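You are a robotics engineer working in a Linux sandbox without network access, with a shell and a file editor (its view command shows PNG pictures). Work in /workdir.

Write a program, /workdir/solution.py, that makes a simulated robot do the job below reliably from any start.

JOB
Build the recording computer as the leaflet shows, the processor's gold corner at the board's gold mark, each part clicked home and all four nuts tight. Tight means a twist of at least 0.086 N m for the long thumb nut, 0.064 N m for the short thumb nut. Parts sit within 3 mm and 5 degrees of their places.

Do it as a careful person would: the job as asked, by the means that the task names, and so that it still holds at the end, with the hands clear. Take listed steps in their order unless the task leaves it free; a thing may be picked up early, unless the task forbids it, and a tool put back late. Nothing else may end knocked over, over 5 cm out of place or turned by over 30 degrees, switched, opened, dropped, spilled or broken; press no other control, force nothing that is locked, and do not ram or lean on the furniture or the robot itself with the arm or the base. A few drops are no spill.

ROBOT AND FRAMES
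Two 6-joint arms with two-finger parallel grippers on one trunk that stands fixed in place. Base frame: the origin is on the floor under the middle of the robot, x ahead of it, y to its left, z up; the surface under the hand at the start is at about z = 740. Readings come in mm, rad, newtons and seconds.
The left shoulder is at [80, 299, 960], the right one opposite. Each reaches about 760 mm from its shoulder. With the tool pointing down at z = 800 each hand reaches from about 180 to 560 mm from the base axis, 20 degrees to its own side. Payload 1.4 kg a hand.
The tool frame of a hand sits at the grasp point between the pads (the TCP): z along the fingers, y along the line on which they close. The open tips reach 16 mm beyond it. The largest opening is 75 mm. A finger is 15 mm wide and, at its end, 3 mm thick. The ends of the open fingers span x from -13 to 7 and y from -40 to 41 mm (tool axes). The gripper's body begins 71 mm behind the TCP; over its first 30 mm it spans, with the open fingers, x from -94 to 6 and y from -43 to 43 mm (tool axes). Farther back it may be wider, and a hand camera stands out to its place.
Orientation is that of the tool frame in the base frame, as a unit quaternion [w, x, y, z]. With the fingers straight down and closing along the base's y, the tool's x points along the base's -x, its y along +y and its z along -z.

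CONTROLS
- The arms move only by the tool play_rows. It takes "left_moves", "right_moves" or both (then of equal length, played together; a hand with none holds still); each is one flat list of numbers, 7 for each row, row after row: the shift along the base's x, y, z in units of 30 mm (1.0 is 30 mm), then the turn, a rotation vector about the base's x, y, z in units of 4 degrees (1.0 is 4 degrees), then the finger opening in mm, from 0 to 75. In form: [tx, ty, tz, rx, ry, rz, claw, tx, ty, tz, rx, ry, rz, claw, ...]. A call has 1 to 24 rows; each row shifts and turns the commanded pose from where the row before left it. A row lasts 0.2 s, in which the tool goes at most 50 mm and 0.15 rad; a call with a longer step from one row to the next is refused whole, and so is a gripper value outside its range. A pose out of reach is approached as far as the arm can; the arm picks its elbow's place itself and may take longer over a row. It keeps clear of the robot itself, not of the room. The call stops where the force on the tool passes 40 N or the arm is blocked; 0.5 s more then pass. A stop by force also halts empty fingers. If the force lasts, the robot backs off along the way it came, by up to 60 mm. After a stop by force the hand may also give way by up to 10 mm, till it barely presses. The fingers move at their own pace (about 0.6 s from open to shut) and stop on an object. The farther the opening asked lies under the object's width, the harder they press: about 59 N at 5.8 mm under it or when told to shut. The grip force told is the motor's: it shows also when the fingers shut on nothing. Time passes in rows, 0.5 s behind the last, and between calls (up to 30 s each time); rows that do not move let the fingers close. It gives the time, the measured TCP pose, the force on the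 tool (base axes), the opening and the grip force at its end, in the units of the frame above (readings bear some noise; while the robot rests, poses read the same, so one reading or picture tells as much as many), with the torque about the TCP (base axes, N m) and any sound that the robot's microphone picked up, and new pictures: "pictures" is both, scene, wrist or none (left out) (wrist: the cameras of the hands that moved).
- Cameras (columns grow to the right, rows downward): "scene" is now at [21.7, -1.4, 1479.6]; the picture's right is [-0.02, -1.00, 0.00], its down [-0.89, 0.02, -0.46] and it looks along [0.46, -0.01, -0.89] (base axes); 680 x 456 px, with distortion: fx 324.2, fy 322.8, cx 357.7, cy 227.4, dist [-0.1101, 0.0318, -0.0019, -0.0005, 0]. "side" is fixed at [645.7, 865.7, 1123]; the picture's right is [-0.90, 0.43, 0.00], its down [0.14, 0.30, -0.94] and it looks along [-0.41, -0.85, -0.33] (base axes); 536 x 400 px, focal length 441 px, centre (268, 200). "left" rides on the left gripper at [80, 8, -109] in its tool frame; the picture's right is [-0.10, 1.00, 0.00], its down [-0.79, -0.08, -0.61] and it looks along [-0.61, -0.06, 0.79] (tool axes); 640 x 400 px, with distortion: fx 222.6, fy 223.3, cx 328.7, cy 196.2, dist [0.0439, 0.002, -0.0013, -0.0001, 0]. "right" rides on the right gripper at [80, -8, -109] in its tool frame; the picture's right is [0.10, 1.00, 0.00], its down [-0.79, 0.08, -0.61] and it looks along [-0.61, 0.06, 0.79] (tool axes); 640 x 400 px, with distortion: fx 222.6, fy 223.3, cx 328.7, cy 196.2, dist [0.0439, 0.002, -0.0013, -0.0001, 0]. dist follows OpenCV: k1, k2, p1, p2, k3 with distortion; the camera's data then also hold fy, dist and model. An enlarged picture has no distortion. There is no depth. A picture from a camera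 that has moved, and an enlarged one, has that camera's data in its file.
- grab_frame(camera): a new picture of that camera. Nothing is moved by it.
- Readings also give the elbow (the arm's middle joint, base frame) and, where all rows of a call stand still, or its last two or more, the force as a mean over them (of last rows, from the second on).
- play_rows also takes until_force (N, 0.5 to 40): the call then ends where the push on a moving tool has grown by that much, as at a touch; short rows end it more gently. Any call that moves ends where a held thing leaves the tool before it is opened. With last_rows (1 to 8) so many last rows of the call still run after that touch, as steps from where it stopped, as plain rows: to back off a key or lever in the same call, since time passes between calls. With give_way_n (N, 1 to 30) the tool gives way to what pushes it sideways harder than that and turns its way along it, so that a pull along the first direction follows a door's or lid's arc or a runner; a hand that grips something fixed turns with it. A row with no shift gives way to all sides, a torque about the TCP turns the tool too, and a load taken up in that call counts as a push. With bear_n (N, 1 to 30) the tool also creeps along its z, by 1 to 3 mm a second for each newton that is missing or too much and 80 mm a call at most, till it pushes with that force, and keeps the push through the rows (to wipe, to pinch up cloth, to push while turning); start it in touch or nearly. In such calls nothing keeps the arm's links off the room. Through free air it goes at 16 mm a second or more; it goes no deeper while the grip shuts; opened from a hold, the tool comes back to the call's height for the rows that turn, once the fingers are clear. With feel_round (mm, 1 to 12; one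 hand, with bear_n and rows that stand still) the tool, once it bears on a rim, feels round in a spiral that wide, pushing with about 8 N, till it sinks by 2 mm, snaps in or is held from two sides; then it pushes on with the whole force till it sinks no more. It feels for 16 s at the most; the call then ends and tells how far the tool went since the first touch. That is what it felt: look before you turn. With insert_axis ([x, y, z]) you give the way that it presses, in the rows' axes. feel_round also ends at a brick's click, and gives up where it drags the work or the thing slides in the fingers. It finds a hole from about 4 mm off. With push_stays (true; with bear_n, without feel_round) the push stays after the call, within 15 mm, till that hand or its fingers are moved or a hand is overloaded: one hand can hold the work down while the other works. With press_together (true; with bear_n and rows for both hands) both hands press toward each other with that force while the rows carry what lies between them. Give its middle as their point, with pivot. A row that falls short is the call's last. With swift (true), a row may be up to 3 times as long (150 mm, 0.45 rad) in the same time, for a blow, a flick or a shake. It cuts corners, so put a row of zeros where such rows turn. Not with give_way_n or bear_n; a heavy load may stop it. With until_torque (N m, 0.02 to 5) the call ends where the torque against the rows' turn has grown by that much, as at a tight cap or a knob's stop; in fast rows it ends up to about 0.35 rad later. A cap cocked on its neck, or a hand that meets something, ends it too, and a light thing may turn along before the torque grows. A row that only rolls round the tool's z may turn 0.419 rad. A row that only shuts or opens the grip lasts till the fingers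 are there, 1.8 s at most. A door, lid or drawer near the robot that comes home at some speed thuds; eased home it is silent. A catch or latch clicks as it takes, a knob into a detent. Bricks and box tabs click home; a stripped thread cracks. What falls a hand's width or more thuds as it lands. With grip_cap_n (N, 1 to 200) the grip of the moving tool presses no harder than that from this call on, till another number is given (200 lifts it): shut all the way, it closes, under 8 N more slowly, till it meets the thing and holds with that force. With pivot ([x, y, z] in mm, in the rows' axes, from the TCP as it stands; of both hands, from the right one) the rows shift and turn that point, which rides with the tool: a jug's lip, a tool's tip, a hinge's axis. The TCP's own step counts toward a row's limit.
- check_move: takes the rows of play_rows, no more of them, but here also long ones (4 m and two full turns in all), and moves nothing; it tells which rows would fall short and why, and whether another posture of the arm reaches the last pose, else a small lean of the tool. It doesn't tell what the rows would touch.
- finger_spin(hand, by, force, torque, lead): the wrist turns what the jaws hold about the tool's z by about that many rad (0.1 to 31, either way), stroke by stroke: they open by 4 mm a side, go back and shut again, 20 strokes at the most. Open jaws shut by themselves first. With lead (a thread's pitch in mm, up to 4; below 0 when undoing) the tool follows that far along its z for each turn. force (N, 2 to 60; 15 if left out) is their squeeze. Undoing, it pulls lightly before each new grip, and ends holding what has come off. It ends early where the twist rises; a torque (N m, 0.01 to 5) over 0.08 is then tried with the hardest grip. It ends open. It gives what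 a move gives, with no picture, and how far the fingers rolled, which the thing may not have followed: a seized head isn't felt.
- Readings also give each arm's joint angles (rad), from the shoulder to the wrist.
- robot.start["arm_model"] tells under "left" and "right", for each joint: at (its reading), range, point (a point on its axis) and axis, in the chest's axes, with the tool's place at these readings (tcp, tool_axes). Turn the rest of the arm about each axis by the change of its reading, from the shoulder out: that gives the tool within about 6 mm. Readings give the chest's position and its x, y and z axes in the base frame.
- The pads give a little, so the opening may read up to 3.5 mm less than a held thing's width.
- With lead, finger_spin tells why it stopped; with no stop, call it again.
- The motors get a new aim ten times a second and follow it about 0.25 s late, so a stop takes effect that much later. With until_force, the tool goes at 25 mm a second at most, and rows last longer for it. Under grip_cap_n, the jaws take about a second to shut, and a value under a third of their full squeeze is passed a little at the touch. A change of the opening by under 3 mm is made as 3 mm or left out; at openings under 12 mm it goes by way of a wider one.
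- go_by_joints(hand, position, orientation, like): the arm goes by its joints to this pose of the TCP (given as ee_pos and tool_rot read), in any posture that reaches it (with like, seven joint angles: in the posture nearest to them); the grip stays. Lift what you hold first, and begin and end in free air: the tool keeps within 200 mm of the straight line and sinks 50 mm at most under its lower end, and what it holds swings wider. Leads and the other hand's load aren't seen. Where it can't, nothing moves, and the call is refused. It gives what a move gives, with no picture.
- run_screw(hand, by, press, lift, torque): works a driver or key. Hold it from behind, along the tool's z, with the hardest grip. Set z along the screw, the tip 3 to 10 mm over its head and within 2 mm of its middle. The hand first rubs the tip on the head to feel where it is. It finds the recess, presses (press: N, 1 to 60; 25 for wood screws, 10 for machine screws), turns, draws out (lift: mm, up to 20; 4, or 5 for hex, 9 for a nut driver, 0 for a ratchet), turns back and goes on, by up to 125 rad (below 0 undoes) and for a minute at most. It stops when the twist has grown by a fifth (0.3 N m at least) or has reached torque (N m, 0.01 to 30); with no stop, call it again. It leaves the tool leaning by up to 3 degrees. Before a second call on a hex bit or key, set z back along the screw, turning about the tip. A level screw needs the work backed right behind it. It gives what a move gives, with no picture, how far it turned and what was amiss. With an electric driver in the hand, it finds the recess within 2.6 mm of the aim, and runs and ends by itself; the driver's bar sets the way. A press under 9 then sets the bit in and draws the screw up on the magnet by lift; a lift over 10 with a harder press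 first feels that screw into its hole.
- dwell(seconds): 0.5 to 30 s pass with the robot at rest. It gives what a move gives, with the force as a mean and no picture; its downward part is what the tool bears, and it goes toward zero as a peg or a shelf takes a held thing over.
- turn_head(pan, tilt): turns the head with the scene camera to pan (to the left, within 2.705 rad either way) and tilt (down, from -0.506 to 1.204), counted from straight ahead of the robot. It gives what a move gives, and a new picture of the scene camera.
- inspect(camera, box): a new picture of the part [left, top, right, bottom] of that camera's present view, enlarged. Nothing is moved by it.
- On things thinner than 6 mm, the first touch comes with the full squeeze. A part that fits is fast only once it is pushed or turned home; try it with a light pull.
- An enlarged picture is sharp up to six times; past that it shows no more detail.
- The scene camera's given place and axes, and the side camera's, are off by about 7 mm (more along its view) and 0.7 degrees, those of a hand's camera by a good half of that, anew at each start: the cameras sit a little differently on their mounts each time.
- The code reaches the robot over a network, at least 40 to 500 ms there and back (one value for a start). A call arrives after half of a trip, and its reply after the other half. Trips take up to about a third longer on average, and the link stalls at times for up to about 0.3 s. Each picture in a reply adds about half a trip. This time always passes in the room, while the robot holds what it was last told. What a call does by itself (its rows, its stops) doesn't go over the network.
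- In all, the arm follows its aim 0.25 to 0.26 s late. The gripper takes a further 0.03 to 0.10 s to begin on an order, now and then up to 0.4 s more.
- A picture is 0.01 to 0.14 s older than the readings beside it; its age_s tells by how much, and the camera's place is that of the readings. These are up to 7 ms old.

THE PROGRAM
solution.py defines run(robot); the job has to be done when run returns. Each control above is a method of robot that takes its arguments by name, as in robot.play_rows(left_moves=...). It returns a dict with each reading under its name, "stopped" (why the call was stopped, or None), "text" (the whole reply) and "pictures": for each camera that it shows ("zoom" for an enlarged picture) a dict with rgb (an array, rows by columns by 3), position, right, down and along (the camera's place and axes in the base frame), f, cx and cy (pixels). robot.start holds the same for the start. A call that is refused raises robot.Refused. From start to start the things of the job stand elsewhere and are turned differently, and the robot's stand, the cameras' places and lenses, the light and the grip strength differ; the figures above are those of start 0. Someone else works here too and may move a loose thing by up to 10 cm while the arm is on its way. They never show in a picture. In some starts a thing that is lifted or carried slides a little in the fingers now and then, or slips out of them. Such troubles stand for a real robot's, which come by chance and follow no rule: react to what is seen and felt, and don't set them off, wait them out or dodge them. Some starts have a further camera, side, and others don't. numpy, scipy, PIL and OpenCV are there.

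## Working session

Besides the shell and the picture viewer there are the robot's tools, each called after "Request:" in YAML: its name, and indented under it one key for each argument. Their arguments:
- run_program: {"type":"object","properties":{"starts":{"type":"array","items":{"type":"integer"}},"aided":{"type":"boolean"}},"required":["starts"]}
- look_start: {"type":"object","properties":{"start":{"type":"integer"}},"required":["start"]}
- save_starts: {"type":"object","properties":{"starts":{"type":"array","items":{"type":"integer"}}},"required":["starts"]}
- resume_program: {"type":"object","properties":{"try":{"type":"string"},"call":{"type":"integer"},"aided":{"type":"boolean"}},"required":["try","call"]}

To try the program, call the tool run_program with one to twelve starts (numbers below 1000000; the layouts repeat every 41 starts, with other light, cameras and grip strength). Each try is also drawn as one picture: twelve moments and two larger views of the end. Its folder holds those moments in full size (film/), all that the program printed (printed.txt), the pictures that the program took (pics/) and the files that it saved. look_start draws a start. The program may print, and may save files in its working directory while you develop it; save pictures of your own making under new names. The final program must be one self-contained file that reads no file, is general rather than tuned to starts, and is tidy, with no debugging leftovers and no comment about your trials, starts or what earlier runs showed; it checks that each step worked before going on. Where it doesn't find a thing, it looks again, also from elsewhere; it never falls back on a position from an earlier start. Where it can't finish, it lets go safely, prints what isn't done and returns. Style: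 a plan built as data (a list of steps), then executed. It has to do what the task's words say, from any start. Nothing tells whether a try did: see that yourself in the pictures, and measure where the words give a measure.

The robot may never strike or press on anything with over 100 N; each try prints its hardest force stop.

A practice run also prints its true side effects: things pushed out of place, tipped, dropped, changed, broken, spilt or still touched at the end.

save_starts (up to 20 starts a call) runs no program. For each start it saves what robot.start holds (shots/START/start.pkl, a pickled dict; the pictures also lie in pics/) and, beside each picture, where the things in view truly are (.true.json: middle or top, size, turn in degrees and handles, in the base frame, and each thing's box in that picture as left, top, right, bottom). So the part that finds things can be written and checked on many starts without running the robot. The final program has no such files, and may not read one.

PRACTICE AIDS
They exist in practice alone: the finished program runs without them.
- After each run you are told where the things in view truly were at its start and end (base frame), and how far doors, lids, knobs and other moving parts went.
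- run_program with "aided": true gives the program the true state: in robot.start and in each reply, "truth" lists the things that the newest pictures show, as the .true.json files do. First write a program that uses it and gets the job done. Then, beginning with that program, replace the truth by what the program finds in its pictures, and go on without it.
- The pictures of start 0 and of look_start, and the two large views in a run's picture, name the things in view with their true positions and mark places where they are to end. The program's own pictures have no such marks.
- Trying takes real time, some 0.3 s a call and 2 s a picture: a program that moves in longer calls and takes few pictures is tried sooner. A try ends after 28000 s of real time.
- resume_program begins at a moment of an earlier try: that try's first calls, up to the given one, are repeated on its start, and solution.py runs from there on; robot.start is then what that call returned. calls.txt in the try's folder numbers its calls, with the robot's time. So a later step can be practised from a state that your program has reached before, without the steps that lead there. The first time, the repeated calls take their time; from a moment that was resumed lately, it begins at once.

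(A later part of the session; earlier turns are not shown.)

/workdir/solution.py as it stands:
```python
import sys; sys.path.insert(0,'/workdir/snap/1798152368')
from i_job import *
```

View /workdir/v/s.png

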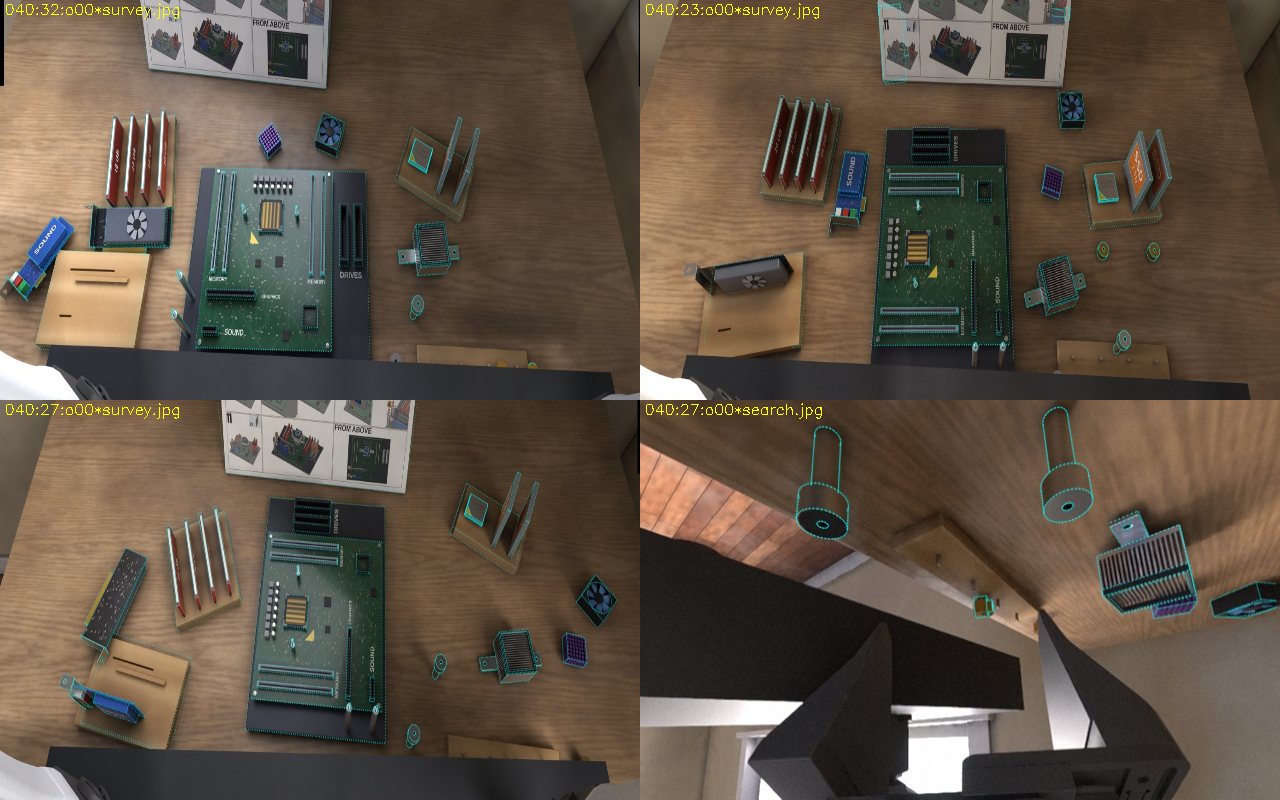

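```bash
cd /workdir; wc -l src/*; cat build.py
```

```text
      0 src/__pycache__
    265 src/a_geometry.py
    318 src/b_models.py
    460 src/c_vision.py
    286 src/d_finding.py
     51 src/devlog.py
    361 src/e_arm.py
    254 src/f_bench.py
    319 src/g_planning.py
    493 src/h_skills.py
      6 src/header.txt
     94 src/i_job.py
   2907 total
"""python build.py dev|final"""
import sys,glob,re
if sys.argv[1]=='dev':
    import shutil,time,os
    d='/workdir/snap/%d'%time.time(); shutil.copytree('/workdir/src',d,ignore=shutil.ignore_patterns('__pycache__'))
    open('/workdir/solution.py','w').write("import sys; sys.path.insert(0,'%s')\nfrom i_job import *\n"%d)
else:
    parts=[]
    for f in sorted(glob.glob('/workdir/src/[a-i]_*.py')):
        lines=[]
        for l in open(f).read().split('\n'):
            if re.match(r'from [a-i]_\w+ import \*',l) or l.endswith('# dev') or re.match(r'\s*(LOG|SHOT|MARK)\(',l): continue
            lines.append(l.replace('# final: ',''))
        parts.append('\n'.join(lines).strip('\n'))
    head=open('/workdir/src/header.txt').read()
    open(sys.argv[2] if len(sys.argv)>2 else '/workdir/solution.py','w').write(head+'\n\n\n'.join(parts)+'\n')wc: src/__pycache__: Is a directory
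```

```bash
cd /workdir; cat src/i_job.py
```

```text
from h_skills import *


# ---------------------------------------------------------------- the plan

@dataclass(eq=False)
class Step:
    name: str
    skill: callable
    kind: Kind
    seat: np.ndarray = None     # the part's final pose in the frame
    rise: float = 0.0           # mm over its seat at which it first meets something
    clicks: bool = False
    thread: float = 0.0         # mm by which it is screwed down


PLAN = [
    Step("seat the processor", Worker.fit, PROCESSOR, shift(0, 50, 30.9), 3.5),
    Step("seat the heat sink", Worker.fit, HEAT_SINK, shift(0, 50, 36.6), 17),
    *(Step(f"screw on long nut {n}", Worker.tighten, LONG_NUT, shift(x, y, 43.6), 13.7, thread=4.5)
      for n, (x, y) in enumerate(STUDS, 1)),
    Step("bring the frame into easy reach", Worker.draw, HEAT_SINK),
    Step("click in the fan", Worker.fit, FAN, shift(0, 50, 73), 5, True),
    *(Step(f"click in memory stick {n}", Worker.fit, MEMORY, shift(x, y, 26.5), 6, True)
      for n, (x, y) in enumerate(MEMORY_SLOTS, 1)),
    Step("click in the chip cooler", Worker.fit, CHIP_COOLER, shift(82, -82, 26.4), 5, True),
    Step("click in the graphics card", Worker.fit, GRAPHICS, shift(*POSTS[0], 29.9), 10, True),
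    Step("click in the sound card", Worker.fit, SOUND, shift(*POSTS[1], 29.9), 10, True),
    *(Step(f"screw on short nut {n}", Worker.tighten, SHORT_NUT, shift(x, y, 92.8), 9.2, thread=4.2)
      for n, (x, y) in enumerate(POSTS, 1)),
    *(Step(f"click in drive {n}", Worker.fit, DRIVE, shift(x, y, 13) @ turn(Z * PI), 20, True)
      for n, (x, y) in enumerate(BAYS, 1)),
]
PARTS = [step.kind for step in PLAN if step.seat is not None]
TRIES = 8
TRIES = 4  # dev


def next_step(worker, left):
    """The next step; of like parts, the one that goes in farthest away, so that the others are not in its way."""
    like = list(itertools.takewhile(lambda step: step.kind is left[0].kind, left))
    return like[0] if len(like) == 1 else max(like, key=lambda step: (worker.bench.frame.pose @ step.seat)[0, 3])


def carry_out(worker, step):
    """Does a step, and tries it again in another way when it goes wrong."""
    worker.spoiled, last = [], None
    for _ in range(TRIES):
        if OVERTIME(worker.rig): raise Trouble("out of time")  # dev
        try:
            if last:
                worker.recover(last)
            return step.skill(worker, step)
        except Trouble as trouble:
            LOG("TROUBLE", type(trouble).__name__, trouble)
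            last = trouble
    raise last


def withdraw(worker):
    """Puts down what is held and takes the hands clear."""
    for arm in sorted(worker.rig.arms, key=lambda arm: not arm.held):
        try:
            if arm.held:
                worker.lay_aside(arm)
            worker.park(arm)
        except Trouble as trouble:
            print(f"The {arm.hand} arm stays where it is: {trouble}.")


def run(robot):
    # final: worker, left = Worker(robot, PARTS), list(PLAN)
    worker, left = RESUME(robot, lambda spy: Worker(spy, PARTS), PLAN)  # dev
    try:
        if len(left) == len(PLAN) and not worker.bench.frame:  # dev
            worker.prepare()  # dev
        # final: worker.prepare()
        while left:
            if OVERTIME(worker.rig): raise Trouble("out of time")  # dev
            step = next_step(worker, left)
            MARK((worker, [PLAN.index(step) for step in left]), step.name)
            try:  # dev
                carry_out(worker, step)  # dev
            except Trouble as trouble:  # dev
                print("FAILED", step.name, trouble)  # dev
                LOG("FAILED", step.name)
                withdraw(worker)  # dev
            # final: carry_out(worker, step)
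            left.remove(step)
    except Trouble as trouble:
        print(f"Given up: {trouble}. Not done: {', '.join(step.name for step in left)}.")
    withdraw(worker)
    if not left:
        print("The computer is built.")
```

```bash
cd /workdir; cat src/d_finding.py
```

```text
from c_vision import *

AREA = (130, 780), (-660, 720)
SEARCH_ORDER = [SOUND, MEMORY, CHIP_COOLER, FAN, GRAPHICS, HEAT_SINK, PROCESSOR, DRIVE, SHORT_NUT, LONG_NUT]
FLOORS = [kind.shape for kind in (FRAME, MEMORY_RACK, CARD_RACK, STAND, PIN_BOARD)]
NEIGHBOURS = {(MEMORY, MEMORY): [(-32, 0, 20), (32, 0, 20)], (DRIVE, DRIVE): [(35, 0, 50), (-35, 0, 50)],
              (PROCESSOR, DRIVE): [(52, 0, 29), (87, 0, 29)]}


# ---------------------------------------------------------------- finding things in the head's picture

@dataclass(eq=False)
class Thing:
    kind: Kind
    pose: np.ndarray
    rest: Rest
    score: float = 0.0
    eye: np.ndarray = None      # from where it was last seen
    seat: np.ndarray = None     # its pose in the frame, once it is built in

    @property
    def body(self):
        return self.kind.shape, self.pose

    @property
    def middle(self):
        return apply(self.pose, self.kind.shape.ball()[0])

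    @property
    def doubtful(self):
        return self.score < (0.6 if self.kind.folds else 0.75)

    @property
    def spot(self):
        """The place just over the table under it."""
        return np.r_[self.middle[:2], TABLE + 10]

    def surround(self, margin, pose=None):
        """Corners of a box round it."""
        points = apply(self.pose if pose is None else pose, self.kind.shape.wire)
        return np.array(list(itertools.product(*zip(points.min(0) - margin, points.max(0) + margin))))

    def settled(self):
        """Its pose, put exactly into its rest."""
        T = about(self.middle, swing(self.pose[:3, :3] @ self.rest.down, -Z)) @ self.pose
        return shift(z=TABLE + self.rest.height - apply(T, self.kind.shape.wire)[:, 2].min()) @ T

    def raised(self, height):
        """Its pose, brought higher along the line on which it was seen."""
        way = self.eye - self.middle
        return shift(*way * height / way[2]) @ self.pose

    def unearthed(self):
        """Its pose, raised if need be till none of it is under the table."""
        return self.raised(max(TABLE - self.surround(0)[0, 2], 0))

    def slack(self, degrees, mm):
        """How firmly it is taken to stay in its rest, and within so much of its place on the table."""
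        level = np.r_[self.pose[:3, :3] @ self.rest.level / rad(0.2), 0, 0, 0]
        return spread([self.rest.degrees, self.rest.degrees, degrees], [mm, mm, self.rest.mm]) + np.outer(level, level)


def best_of(things, least=0.0):
    return max((thing for thing in things if thing and thing.score > least), key=lambda thing: thing.score, default=None)


class Finder:
    """Finds things of known kinds in one picture of the table. Ghosts are bodies that a close look showed not to be there."""

    def __init__(self, picture, bodies, ghosts=()):
        self.picture = picture
        self.bodies = list(bodies)
        self.ghosts = list(ghosts)
        self.bulk = [(FRAME_BULK, T) for shape, T in bodies if shape is FRAME.shape]
        self.view = picture.from_above(*AREA, TABLE, 2.0)
        bare = (self.view.valid * self.view.free_of(self.bodies + picture.screens))[60:-60, 60:260] > 0
        self.wood = np.median(chroma(self.view.rgb[60:-60, 60:260][bare if bare.any() else ~bare]), 0)
        field = edge_field(self.view, 0.5)
        self.corners = cv2.GaussianBlur(norm(field, axis=2), (0, 0), 3) - norm(cv2.GaussianBlur(field, (0, 0), 3), axis=2)

    def interest(self, view, margin=0):
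        """How much each pixel of a view counts in the search; what is known already does not."""
        return view.valid * view.free_of(self.bodies + view.screens, margin)

    def peaks(self, evidence, blur, gap, least, count):
        """Places on the table where the evidence peaks."""
        evidence = cv2.GaussianBlur((evidence * self.interest(self.view, 2)).astype(np.float32), (0, 0), blur / 2)
        places = []
        while len(places) < count and evidence.max() > least:
            place = cv2.minMaxLoc(evidence)[3]
            cv2.circle(evidence, place, int(gap / 2), 0, -1)
            places.append(self.view.on_level(np.array(place), TABLE))
        return places

    def seeds(self, kind):
        """Where to look for a kind: first by its colour or its hole, then wherever there are corners."""
        size = kind.shape.ball()[1]
        places = []
        if kind.colour:
            evidence = likeness(self.view.smooth(), self.wood, kind.colour) * (self.corners if kind.colour == "grey" else 1)
            places = self.peaks(evidence, 0.3 * size, 0.9 * size, 0.01, 4)
        else:
            light = np.log(self.view.rgb.mean(2, dtype=np.float32) + 10)
            pits = cv2.morphologyEx(light, cv2.MORPH_BLACKHAT, np.eye(7, dtype=np.uint8))
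            for line in (np.eye(7)[::-1], np.ones((1, 7)), np.ones((7, 1))):
                pits = np.minimum(pits, cv2.morphologyEx(light, cv2.MORPH_BLACKHAT, line.astype(np.uint8)))
            places = self.peaks(pits, 1.0, 0.9 * size, 0.08, 4)
        return places + self.peaks(self.corners, max(3.0, 0.15 * size), 0.9 * size, 0.04, 3 if kind.colour and places else 12)

    def admits(self, thing, picture):
        """Whether a thing can be there: over the table, not in the frame, and if it is a nut, not in the outline of a part."""
        off = any(shape is BRINK.shape and apply(inv(T), thing.middle)[0] < 0 for shape, T in self.bodies)
        if thing.kind.folds == 0:
            free = picture.free_of([body for body in self.bodies if body[0] not in FLOORS])
            off |= free[picture.free_of([thing.body]) == 0].sum() < 0.5 * (1 - picture.free_of([thing.body])).sum()
        return not off and (thing.kind is FRAME or clearance([thing.body], self.bulk, 0) > -5)

    def refine(self, thing, reach):
        """Fits a thing to the picture and scores it."""
        shape, guess = thing.kind.shape, thing.settled()
        for grain, reaches in ((reach / 3.5, (reach, reach / 2)), (0, (1.6, 0.9))):
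            part = self.picture.cut(thing.surround(2 * reach), grain)
            if part is None:
                return thing
            thing.pose, share, _ = fit(shape, thing.pose, [part], self.bodies, thing.slack(20, 10), reaches, guess)
        thing.pose = thing.unearthed() if thing.rest.mm > 2 and thing.kind is not FRAME else thing.pose
        colour = colour_share(part, self.wood, shape, thing.pose, self.bodies)
        telling = thing.kind.colour or (thing.kind is LONG_NUT and abs(thing.rest.down[2]) < 0.9)
        haunted = sum(other is shape and norm(thing.middle - apply(T, shape.ball()[0])) < 14 for other, T in self.ghosts)
        thing.score = share * (0.5 + 0.5 * colour if telling else 1.0) - 0.04 * thing.rest.rare - 0.3 * haunted
        thing.score *= self.admits(thing, part)
        return thing

    def near(self, kind, seed, radius, rests, fineness=28, count=8):
        """The best match of a kind within a radius of a place on the table; so many likely ones are fitted."""
        middle, size = kind.shape.ball()
        cell = float(np.clip(size / fineness, 1.0, 4.0))
        tries = []
        for rest in rests:
            folds = (kind.folds or 1000) if abs(rest.down[2]) > 0.995 else 1
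            yaws = np.linspace(0, 2 * PI / folds, int(np.ceil(2.6 * size / cell / folds)), endpoint=False)
            poses = [kind.resting(rest, yaw) for yaw in yaws]
            x, y, _ = self.view.on_level(self.view.project(seed), apply(poses[0], middle)[2])
            found = hunt(self.picture, self.wood, kind.shape, [shift(x, y) @ T for T in poses], radius, cell, self.interest)
            others = [entry for entry in found if apart(entry[1], found[0][1])[1] > 40]
            tries += [(share * score, Thing(kind, pose, rest, eye=self.picture.eye))
                      for share, (score, pose) in zip((1, 0.85), found[:1] + others[:1])]
        tries.sort(key=lambda entry: -entry[0])
        things = [self.refine(thing, 2.2 * cell) for score, thing in tries[:count] if score > 0.55 * tries[0][0]]
        taken = [apply(T, middle) for shape, T in self.bodies if shape is kind.shape]
        return best_of(thing for thing in things if all(norm(thing.middle - place) > 14 for place in taken))

    def find(self, kind, hints=(), radius=None, least=0.46):
        """The best match of a kind, or None; it looks at the hinted places first. It counts as known from then on."""
        seeds = list(hints) + ([] if radius else self.seeds(kind))
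        best = None
        for rare, seed in itertools.product((False, True), seeds):
            rests = [rest for rest in kind.rests if rest.rare == rare]
            best = best_of([best, self.near(kind, seed, radius or 0.5 * kind.shape.ball()[1] + 14, rests)], least)
            if best and best.score > (0.58 if radius else 0.62 if kind.colour else 0.7):
                break
        if best:
            self.bodies.append(best.body)
        return best

    def brink(self, frame):
        """The table's near edge: a long line at which the colour of the wood ends. Else it lies in the trunk's shadow."""
        free = self.interest(self.view, 4).astype(np.float32)
        odd = np.clip(norm(chroma(self.view.smooth(1.5)) - self.wood, axis=2) / 0.15, 0, 1).astype(np.float32)
        poses = [flat(x, 0, yaw) for x in np.arange(212, 300, 2.0) for yaw in rad(np.arange(-3, 3.1, 0.3))]

        def along(image, dx):
            pixels = self.view.project(np.array([apply(T, np.outer(np.arange(-550, 551, 10), Y) + dx * X) for T in poses]))
            return sample(image * free, pixels).sum(1) / np.maximum(sample(free, pixels).sum(1), 60)

        scores = np.minimum(-along(edge_field(self.view, 1.0)[..., 0], 0), along(odd, -14) - along(odd, 6) + 0.1)
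        scores *= [T[0, 3] < frame.surround(20)[:, 0].min() for T in poses]
        LOG("  brink %.2f" % scores.max(), poses[scores.argmax()][0, 3])
        thing = Thing(BRINK, poses[scores.argmax()] if scores.max() > 0.38 else flat(120, 0, 0), BRINK.rests[0])
        self.bodies.append(thing.body)
        return thing

    def confirms(self, thing, others):
        """Whether a thing still lies among the others as it did."""
        finder = copy.copy(self)
        finder.bodies = self.bodies + [other.body for other in others if other is not thing]
        seen = finder.refine(replace(thing, eye=self.picture.eye), 2.5)
        return seen.score > 0.35 and abs(self.picture.project(seen.surround(0)) - self.picture.project(thing.surround(0))).max() < 9

    def behind(self, point):
        """The place on the table that the camera sees behind a point."""
        return self.view.on_level(self.view.project(point), TABLE)

    def parts(self, wanted, least=0.46):
        """Looks for one part of each kind listed, first where such parts may stand in a row."""
        found = []
        for kind in sorted(wanted, key=SEARCH_ORDER.index):
            hints = [apply(thing.pose, place) for thing in found for place in NEIGHBOURS.get((thing.kind, kind), ())]
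            hints = [self.behind(point) for point in hints if all(norm(point - t.middle) > 15 for t in found)]
            thing = self.find(kind, hints, least=least)
            found += [thing] if thing else []
        return found

    def furniture(self, frame, parts, former=()):
        """The racks, from the parts that stand in them or else from the picture, and the pin board."""
        found = []
        x, y, _ = frame.middle
        for kind, owners, seed in ((MEMORY_RACK, {MEMORY: (0, 0, 0)}, (x + 100, y + 300)),
                                   (STAND, {PROCESSOR: (35, 0, 0)}, (x + 120, y - 350)),
                                   (CARD_RACK, {GRAPHICS: (97, -30, 0), SOUND: (97, 30, 0)}, (x - 100, y + 330)),
                                   (PIN_BOARD, {}, (x - 130, y - 330))):
            standing = [thing for thing in parts if thing.kind in owners and thing.rest is thing.kind.rests[0]]
            thing = next((thing for thing in former if thing.kind is kind), None)
            if standing and not (thing and self.refine(thing, 2).score > 0.25):
                place = np.mean([apply(thing.pose, owners[thing.kind]) for thing in standing], 0)
                thing = Thing(kind, flat(*place[:2], yaw_of(standing[0].pose)), kind.rests[0])
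            elif not standing:
                thing = self.find(kind, [thing.middle if thing else np.r_[seed, TABLE]], 120 if thing else 190, 0.25) or thing
            found += [thing] if thing else []
        return found


class StrayFinder(Finder):
    """Finds a part that has fallen or has been moved: it may lie on the frame or a rack, or lean on something.

    Given an earlier view from the same place, it heeds only what has changed since.
    """

    def __init__(self, picture, bodies, ghosts, earlier=None):
        super().__init__(picture, bodies, ghosts)
        self.changed = np.ones(self.view.valid.shape, np.float32)
        if earlier:
            now, then = self.view.smooth(), earlier.smooth()
            then = then * np.median((now + 1) / (then + 1), (0, 1))
            change = contrast(now - then, (now + then).mean(2, keepdims=True) / 2)
            self.changed = cv2.dilate(np.clip((change - 0.07) / 0.08, 0, 1).astype(np.float32), np.ones((5, 5)))

    def interest(self, view, margin=0):
        parts = [body for body in self.bodies if body[0] not in FLOORS]
        changed = self.view.plan_view(view.grid, tuple(view.size), self.changed)[0]
        return changed * view.valid * view.free_of(parts + view.screens, margin)

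    def evidence(self, kind):
        colours = [kind.colour] if kind in (MEMORY, FAN) else kind.shape.spots
        return np.max([likeness(self.view.smooth(), self.wood, colour) for colour in colours], 0)

    def lodge(self, thing):
        """Brings a thing nearer to the camera till it is clear of all else, and gives the gap that is left."""
        for height in range(0, 100, 3):
            gap = clearance([(thing.kind.shape, thing.raised(height))], self.bodies + self.bulk, 12)
            if gap > -2.5 or thing.rest.height:
                break
        if height:
            thing.pose, thing.rest = thing.raised(height), Rest(thing.rest.down, height, 12, 5, True)
        return gap

    def refine(self, thing, reach):
        gap = self.lodge(thing)
        super().refine(thing, reach)
        if thing.rest.mm > 4:
            thing.rest = Rest(-thing.pose[2, :3], apply(thing.pose, thing.kind.shape.wire)[:, 2].min() - TABLE, 6, 5, True)
            thing.score -= 0.1 * (gap > 10)
        covered = 1 - self.view.free_of([thing.body], 1)
        around = cv2.dilate(covered, np.ones((25, 25))) * self.evidence(thing.kind) * self.interest(self.view)
        explained = ((around * covered).sum() + 1) / (around.sum() + 1)
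        thing.score *= (0.7 + 0.3 * explained) * (0.5 + 0.5 * (self.changed * covered).sum() / (covered.sum() + 1))
        return thing

    def stray(self, kind, hint=None, reach=np.inf):
        """The best match of a kind, within a reach of the hinted place and the nearer to it the better; or None."""
        size = kind.shape.ball()[1]
        away = 0 if hint is None else norm(self.view.on_level(np.mgrid[:self.view.size[0], :self.view.size[1]].T, TABLE)
                                           - self.behind(hint), axis=2)
        evidence = self.evidence(kind) * (0.3 + np.clip(self.corners / 0.15, 0, 0.7)) * (away < reach) / (1 + (away / 200) ** 2)
        seeds = self.peaks(evidence, 0.3 * size, 0.9 * size, 0.008, 6)
        plain = [self.near(kind, seed, 0.5 * size + 14, kind.rests) for seed in seeds]
        order = np.argsort([0.03 * k - (thing.score if thing else 0) for k, thing in enumerate(plain)])
        best = best_of(plain)
        for k in order[:3]:
            best = best_of([best, self.near(kind, seeds[k], 0.5 * size + 14, kind.leanings, 18, 12)])
            if best and best.score > 0.55:
                break
        LOG("  stray", kind.name, [round(t.score, 2) for t in plain if t], best and (round(best.score, 2), best.middle, best.rest.down, best.rest.height))
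        if best and best.score > 0.4:
            self.bodies.append(best.body)
            return best
```

```bash
cd /workdir; cat src/f_bench.py
```

```text
from e_arm import *

HEAD = {"pan": 0.03, "tilt": 1.08}
WIDE_VIEWS = [80, 0, 560, 300], [0, 0, 640, 400]
SEEN = 0.45         # the share of its edges that has to be found for a thing to count as seen


# ---------------------------------------------------------------- what is known of the table

class Bench:
    """The things on the table and the looks by which they are kept track of. The head's camera sets the world's axes."""

    def __init__(self, rig, kinds):
        self.rig = rig
        self.kinds = kinds
        self.things = []
        self.lost = []              # things that have fallen or have gone from their places
        self.ghosts = []            # bodies that a close look showed not to be there
        self.head = self.frame = self.home = self.rim = self.earlier = self.table_chart = self.board_chart = None

    def bodies(self, *but):
        return [thing.body for thing in self.things if thing not in but]

    def missing(self):
        return list((Counter(self.kinds) - Counter(thing.kind for thing in self.things)).elements())

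    def on_table(self, points, margin):
        """Which points lie among the things that stood on the table, and so surely over it."""
        return (points[:, :2] @ self.rim[:, :2].T + self.rim[:, 2]).max(1) < -margin

    def move_frame(self, pose):
        self.frame.pose = self.board_chart.frame = flat(*pose[:2, 3], yaw_of(pose))
        for thing in self.things:
            if thing.seat is not None:
                thing.pose = self.frame.pose @ thing.seat

    def holder(self):
        return next((arm for arm in self.rig.arms if arm.held), None)

    def screens(self):
        """What of the robot itself may stand in the way of the head's camera."""
        return [body for arm in self.rig.arms for body in arm.screens()] + [(TRUNK, np.eye(4))]

    def head_view(self, points):
        """An enlarged picture of these points by the head's camera."""
        shot = self.rig.inspect("scene", self.rig.lenses["scene"].box(apply(inv(self.head), points), 2))
        return Picture(shot["rgb"], shot["f"], (shot["cx"], shot["cy"]), self.head, self.screens())

    def follow_frame(self):
        """Makes sure that the frame lies where it did, or follows it if it has slid."""
        frame = self.frame
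        pose, share, _ = fit(FRAME.shape, frame.pose, [self.head_view(frame.surround(0))], self.bodies(frame),
                             spread((0.01, 0.01, 2), (5, 5, 0.02)), (6, 3, 1.5, 1))
        LOG("  frame %.2f" % share, ST(frame.pose, pose))
        if share < 0.6 * SEEN:
            raise Astray("the frame has moved")
        if np.dot(apart(pose, frame.pose), (1, 2.5)) > 0.7:
            self.move_frame(pose)

    def panorama(self):
        """The whole table at the head camera's sharpest."""
        lens = self.rig.lenses["scene"]
        grid = np.array(list(itertools.product(np.arange(150, 781, 30), np.arange(-660, 721, 30), (TABLE, TABLE + 60))))
        pixels = lens.pixels(apply(inv(self.head), grid))
        pixels = pixels[((pixels > 0) & (pixels < lens.size)).all(1)]
        width, height = (math.ceil(v / 6) for v in lens.size)
        tiles = []
        for top in range(int(pixels[:, 1].min()), int(pixels[:, 1].max()) - 8, height - 6):
            columns = pixels[(pixels[:, 1] >= top) & (pixels[:, 1] < top + height), 0]
            count = math.ceil((np.ptp(columns) - 8) / (width - 8))
            for left in np.linspace(columns.min(), columns.max() - width, count).astype(int).tolist():
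                shot = self.rig.inspect("scene", [left, top, left + width, top + height])
                tiles.append(Picture(shot["rgb"], shot["f"], (shot["cx"], shot["cy"]), self.head))
        whole = mosaic(tiles)
        whole.screens = self.screens()
        return whole

    def first_view(self):
        """Turns the head to the table, finds the frame and levels the world's axes by it."""
        self.head = camera_pose(self.rig.call("turn_head", **HEAD)["pictures"]["scene"])
        self.rig.call("dwell", seconds=2)
        picture = self.panorama()
        found = Finder(picture, []).find(FRAME)
        if not found:
            raise Trouble("the frame is not to be seen")
        self.frame = Thing(FRAME, flat(*found.pose[:2, 3], yaw_of(found.pose)), Rest(-Z, 8.6, 0.1, 0.2))
        self.head = picture.pose = self.frame.pose @ inv(found.pose) @ self.head
        self.home = self.frame.pose[0, 3]
        self.board_chart = Chart([picture], self.frame.pose, pm(122), pm(122), BOARD_TOP, 0.5, 16)
        return picture

    def later_view(self):
        """Looks again, and finds the frame again."""
        picture = self.panorama()
        found = Finder(picture, []).near(FRAME, self.frame.middle, 200, [self.frame.rest])
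        if found and found.score > 0.35:
            self.move_frame(found.pose)
        return picture

    def survey(self):
        """Finds all loose things with the head's camera, anew where they are not as they were, and charts the table."""
        picture = self.later_view() if self.frame else self.first_view()
        DUMP("survey", picture, self.things, self.lost, self.ghosts, self.frame, self.kinds, self.earlier and self.earlier.rgb)  # dev
        held = [arm.held for arm in self.rig.arms]
        former = [thing for thing in self.things[1:] if thing.seat is None and thing not in held]
        self.things = [self.frame] + [thing for thing in self.things[1:] if thing not in former]
        finder = Finder(picture, self.bodies(), self.ghosts)
        x = max(self.frame.pose[0, 3] + 280, 640)
        foot = finder.find(LEAFLET_FOOT, [np.array([x, 0, TABLE])], 220, 0.3)
        self.things += [Thing(LEAFLET, foot.pose if foot else flat(x - 40, 0, 0), LEAFLET.rests[0]), finder.brink(self.frame)]
        parts = [thing for thing in former if thing.kind in self.kinds]
        kept = [thing for thing in parts if hidden(picture.screens, picture.eye, thing.surround(0)).mean() > 0.4
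                or finder.confirms(thing, parts)]
        self.lost += [thing for thing in parts if thing not in kept]
        self.things += kept
        if self.earlier:
            racks = [thing.body for thing in former if thing.kind.shape in FLOORS]
            self.find_strays(StrayFinder(picture, self.bodies() + racks, self.ghosts, self.earlier))
        self.earlier = self.earlier or finder.view
        finder.bodies = self.bodies()
        self.things += finder.parts(self.missing())
        finder.bodies.append((TRUNK, shift(14)))
        self.things += finder.furniture(self.frame, [thing for thing in self.things if thing.seat is None and thing not in held], former)
        self.lost = [thing for thing in self.lost if thing.kind in self.missing()]
        if self.rim is None:
            feet = [thing.middle for thing in self.things if thing.kind is not BRINK]
            self.rim = ConvexHull(np.vstack(feet + [apply(self.frame.pose, FRAME.shape.corners[0] * 0.9)])[:, :2]).equations
        self.table_chart = Chart([picture], np.eye(4), (130, 860), (-700, 760), TABLE, 1.0, 36)
        self.table_chart.forget(picture, self.bodies() + picture.screens)
        LOG("survey", [(t.kind.name, round(t.score, 2)) for t in self.things if 0 < t.score < 0.6], "missing", [k.name for k in self.missing()])
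        SHOT(picture.cut(np.array([[160, -560, 740], [160, 600, 740], [760, 620, 740], [760, -550, 740]]), 1.0), self.bodies(), "survey")

    def find_strays(self, finder, reach=np.inf):
        """Looks for the missing parts, each round the place where it was lost."""
        for kind in self.missing():
            lost = next((thing for thing in self.lost[::-1] if thing.kind is kind), None)
            found = lost and finder.stray(kind, lost.spot, reach)
            if found:
                self.things.append(found)
                self.lost.remove(lost)

    def strike_off(self, thing):
        self.things.remove(thing)
        self.lost.append(thing)

    def look(self, arm):
        """A picture by a hand's camera; it also tells the arm where it truly is."""
        pictures, doubt = functools.cache(lambda k: arm.picture(WIDE_VIEWS[k])), arm.doubt
        for reach, k in itertools.product(sorted({float(np.clip(3 * doubt, 5, 40)), 40.0}), (0, 1)):
            picture = pictures(k)
            picture.pose = arm.pose @ arm.mount
            count, cover = locate(picture, [self.table_chart, self.board_chart], self.bodies(), reach, 4, 15)
            before = arm.pose  # dev
            placed = count >= (25 if reach > 12 else 10) and arm.calibration.observe(
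                arm.mount, picture.pose, 2 * cover + np.linalg.inv(spread(0.04, 0.15)))
            LOG("  look", arm.hand, round(doubt, 1), round(reach), "full" * k, count, placed, ST(before, arm.pose))
            if placed:
                break
        arm.update()
        picture = pictures(0)
        picture.pose, picture.screens = arm.pose @ arm.mount, finger_bodies(arm.pose, arm.width)
        return picture

    def sight(self, arm, thing, mm, others=()):
        """Fits a resting thing, known to about so many mm, to a close-up and other pictures; True if it is there."""
        picture = arm.close_up(thing.surround(2 * mm + 4))
        rests = [rest for rest in thing.kind.rests if thing.kind.folds == 0 and (rest.down == thing.rest.down).all()]
        tries, blur = [], np.linalg.inv(spread(0.1 * arm.doubt, 0.6 * arm.doubt))
        for rest in rests if thing.rest in rests else [thing.rest]:
            other = replace(thing, pose=thing.raised(rest.height - thing.rest.height), rest=rest)
            prior = np.linalg.inv(np.linalg.inv(other.slack(np.degrees(mm / thing.kind.shape.ball()[1]), mm)) + blur)
            guess = other.settled() if rest.mm < 2 else other.unearthed()
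            pose, share = recognise([picture, *others], thing.kind.shape, guess, self.bodies(thing), prior)
            tries.append((share - 0.04 * apart(guess, pose)[0] / mm, share, pose, rest))
        _, share, pose, rest = max(tries, key=lambda entry: entry[0])
        pose = pose @ turn(Z * -yaw_of(inv(thing.pose) @ pose) * (thing.kind.folds == 0))
        LOG("  sight", thing.kind.name, [(round(t[0], 2), round(t[1], 2)) for t in tries], rest.height, ST(thing.pose, pose))
        for one in (picture, *others): SHOT(one, [(thing.kind.shape, pose)], "sight")  # dev
        if share > SEEN:
            thing.pose, thing.rest, thing.eye, thing.score = pose, rest, picture.eye, 1.0
        return share > SEEN

    def sight_held(self, arm, giver, guess, mm):
        """The pose of the thing in the giver's hand, as the other arm sees it."""
        thing = giver.held
        picture = arm.close_up(thing.surround(2 * mm + 4, guess))
        picture.screens += hand_bodies(guess @ inv(giver.hold), giver.width)
        pose, share = recognise([picture], thing.kind.shape, guess, [], spread_in(arm.pose @ shift(z=30), guess, 0.4 * mm, mm))
        LOG("  sight held %.2f" % share, ST(guess, pose))
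        SHOT(picture, [(thing.kind.shape, pose)], "air")
        if share < SEEN:
            raise Trouble(f"the {thing.kind.name} is not to be made out in the other hand")
        return pose

    def seek(self, picture, thing):
        """Looks for a thing round its last place; it is struck off if it is not found."""
        finder = Finder(picture, self.bodies(thing))
        found = finder.find(thing.kind, [finder.behind(thing.middle)], 45, 0.55)
        if not found or thing.rest.rare:
            found = best_of([found, StrayFinder(picture, self.bodies(thing), ()).stray(thing.kind, thing.middle, 70)], 0.48)
        DUMP("seek", picture, self.things, thing)  # dev
        LOG("  seek", thing.kind.name, found and (round(found.score, 2), ST(thing.pose, found.pose)))
        SHOT(picture, [(found or thing).body], "seek")
        if found:
            self.things[self.things.index(thing)] = found
        else:
            self.ghosts.append(thing.body)
            self.strike_off(thing)
        return found

    def check_hold(self, arm, pictures):
        """Fits the held thing to pictures, as it was taken or as it may have slipped."""
        thing, tool = arm.held, arm.pose
        shape, others = thing.kind.shape, self.bodies(thing)
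        taken, doubt, width = arm.grasped
        guess = tool @ taken

        def slack(degrees, mm):
            return spread_in(tool @ shift(z=10), guess, (0.4, degrees, 0.4), (mm, 0.25, mm))

        pose, share, _ = fit(shape, thing.pose, pictures, others, slack(doubt, 0.7 + doubt / 2), (2, 1.2, 0.7), guess)
        slipped, better = recognise(pictures, shape, guess, others, slack(4, 3))
        if better < 1.2 * SEEN:
            slipped, better = max((slipped, better), recognise(pictures, shape, guess, others, slack(12, 7)), key=lambda entry: entry[1])
        pads = inv(pose) @ tool @ shift(z=10)
        margin = min(0.03 + np.dot(apart(pose @ pads, slipped @ pads), (0.018, 0.006)), 0.15)
        LOG("  hold %.2f %.2f" % (share, better), ST(taken, inv(tool) @ pose), ST(taken, inv(tool) @ slipped), "SLIP" if better > share + margin else "")
        if better > share + margin:
            pose, share, arm.grasped = slipped, better, (inv(tool) @ slipped, 1.0, width)
        arm.hold = inv(tool) @ pose
        arm.update()
        for picture in pictures: SHOT(picture, [thing.body, self.frame.body], "hold")  # dev
        if share < 0.7 * SEEN:
            raise Unseen(f"the {thing.kind.name} is not to be made out in the hand")

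    def views(self, arm, points):
        """Close-ups of a spot on the frame by the hand and the head, and the frame's pose as that hand sees it."""
        wide, close, head = self.look(arm), arm.close_up(points), self.head_view(points)
        pose, share, _ = fit(FRAME.shape, self.frame.pose, [wide, close], self.bodies(self.frame),
                             spread((0.1, 0.1, 0.5), (1, 1, 0.3)), (2, 1, 0.6))
        LOG("  views %.2f" % share, ST(self.frame.pose, pose))
        if share < 0.6 * SEEN:
            raise Astray("the frame has moved")
        head.pose = pose @ inv(self.frame.pose) @ self.head
        return [close, head], pose

    def measure(self, arm, thing, seat, degrees, mm):
        """The pose, relative to its seat, of a part that has been let go on the frame; None if it is not there."""
        pictures, frame = self.views(arm, thing.surround(10))
        guess = frame @ inv(self.frame.pose) @ thing.pose
        pose, share = recognise(pictures, thing.kind.shape, guess, self.bodies(thing), spread(degrees, mm))
        LOG("  measure %.2f" % share, ST(frame @ seat, pose))
        for picture in pictures: SHOT(picture, [(thing.kind.shape, pose)], "measure")  # dev
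        return inv(frame @ seat) @ pose if share > 0.8 * SEEN else None
```

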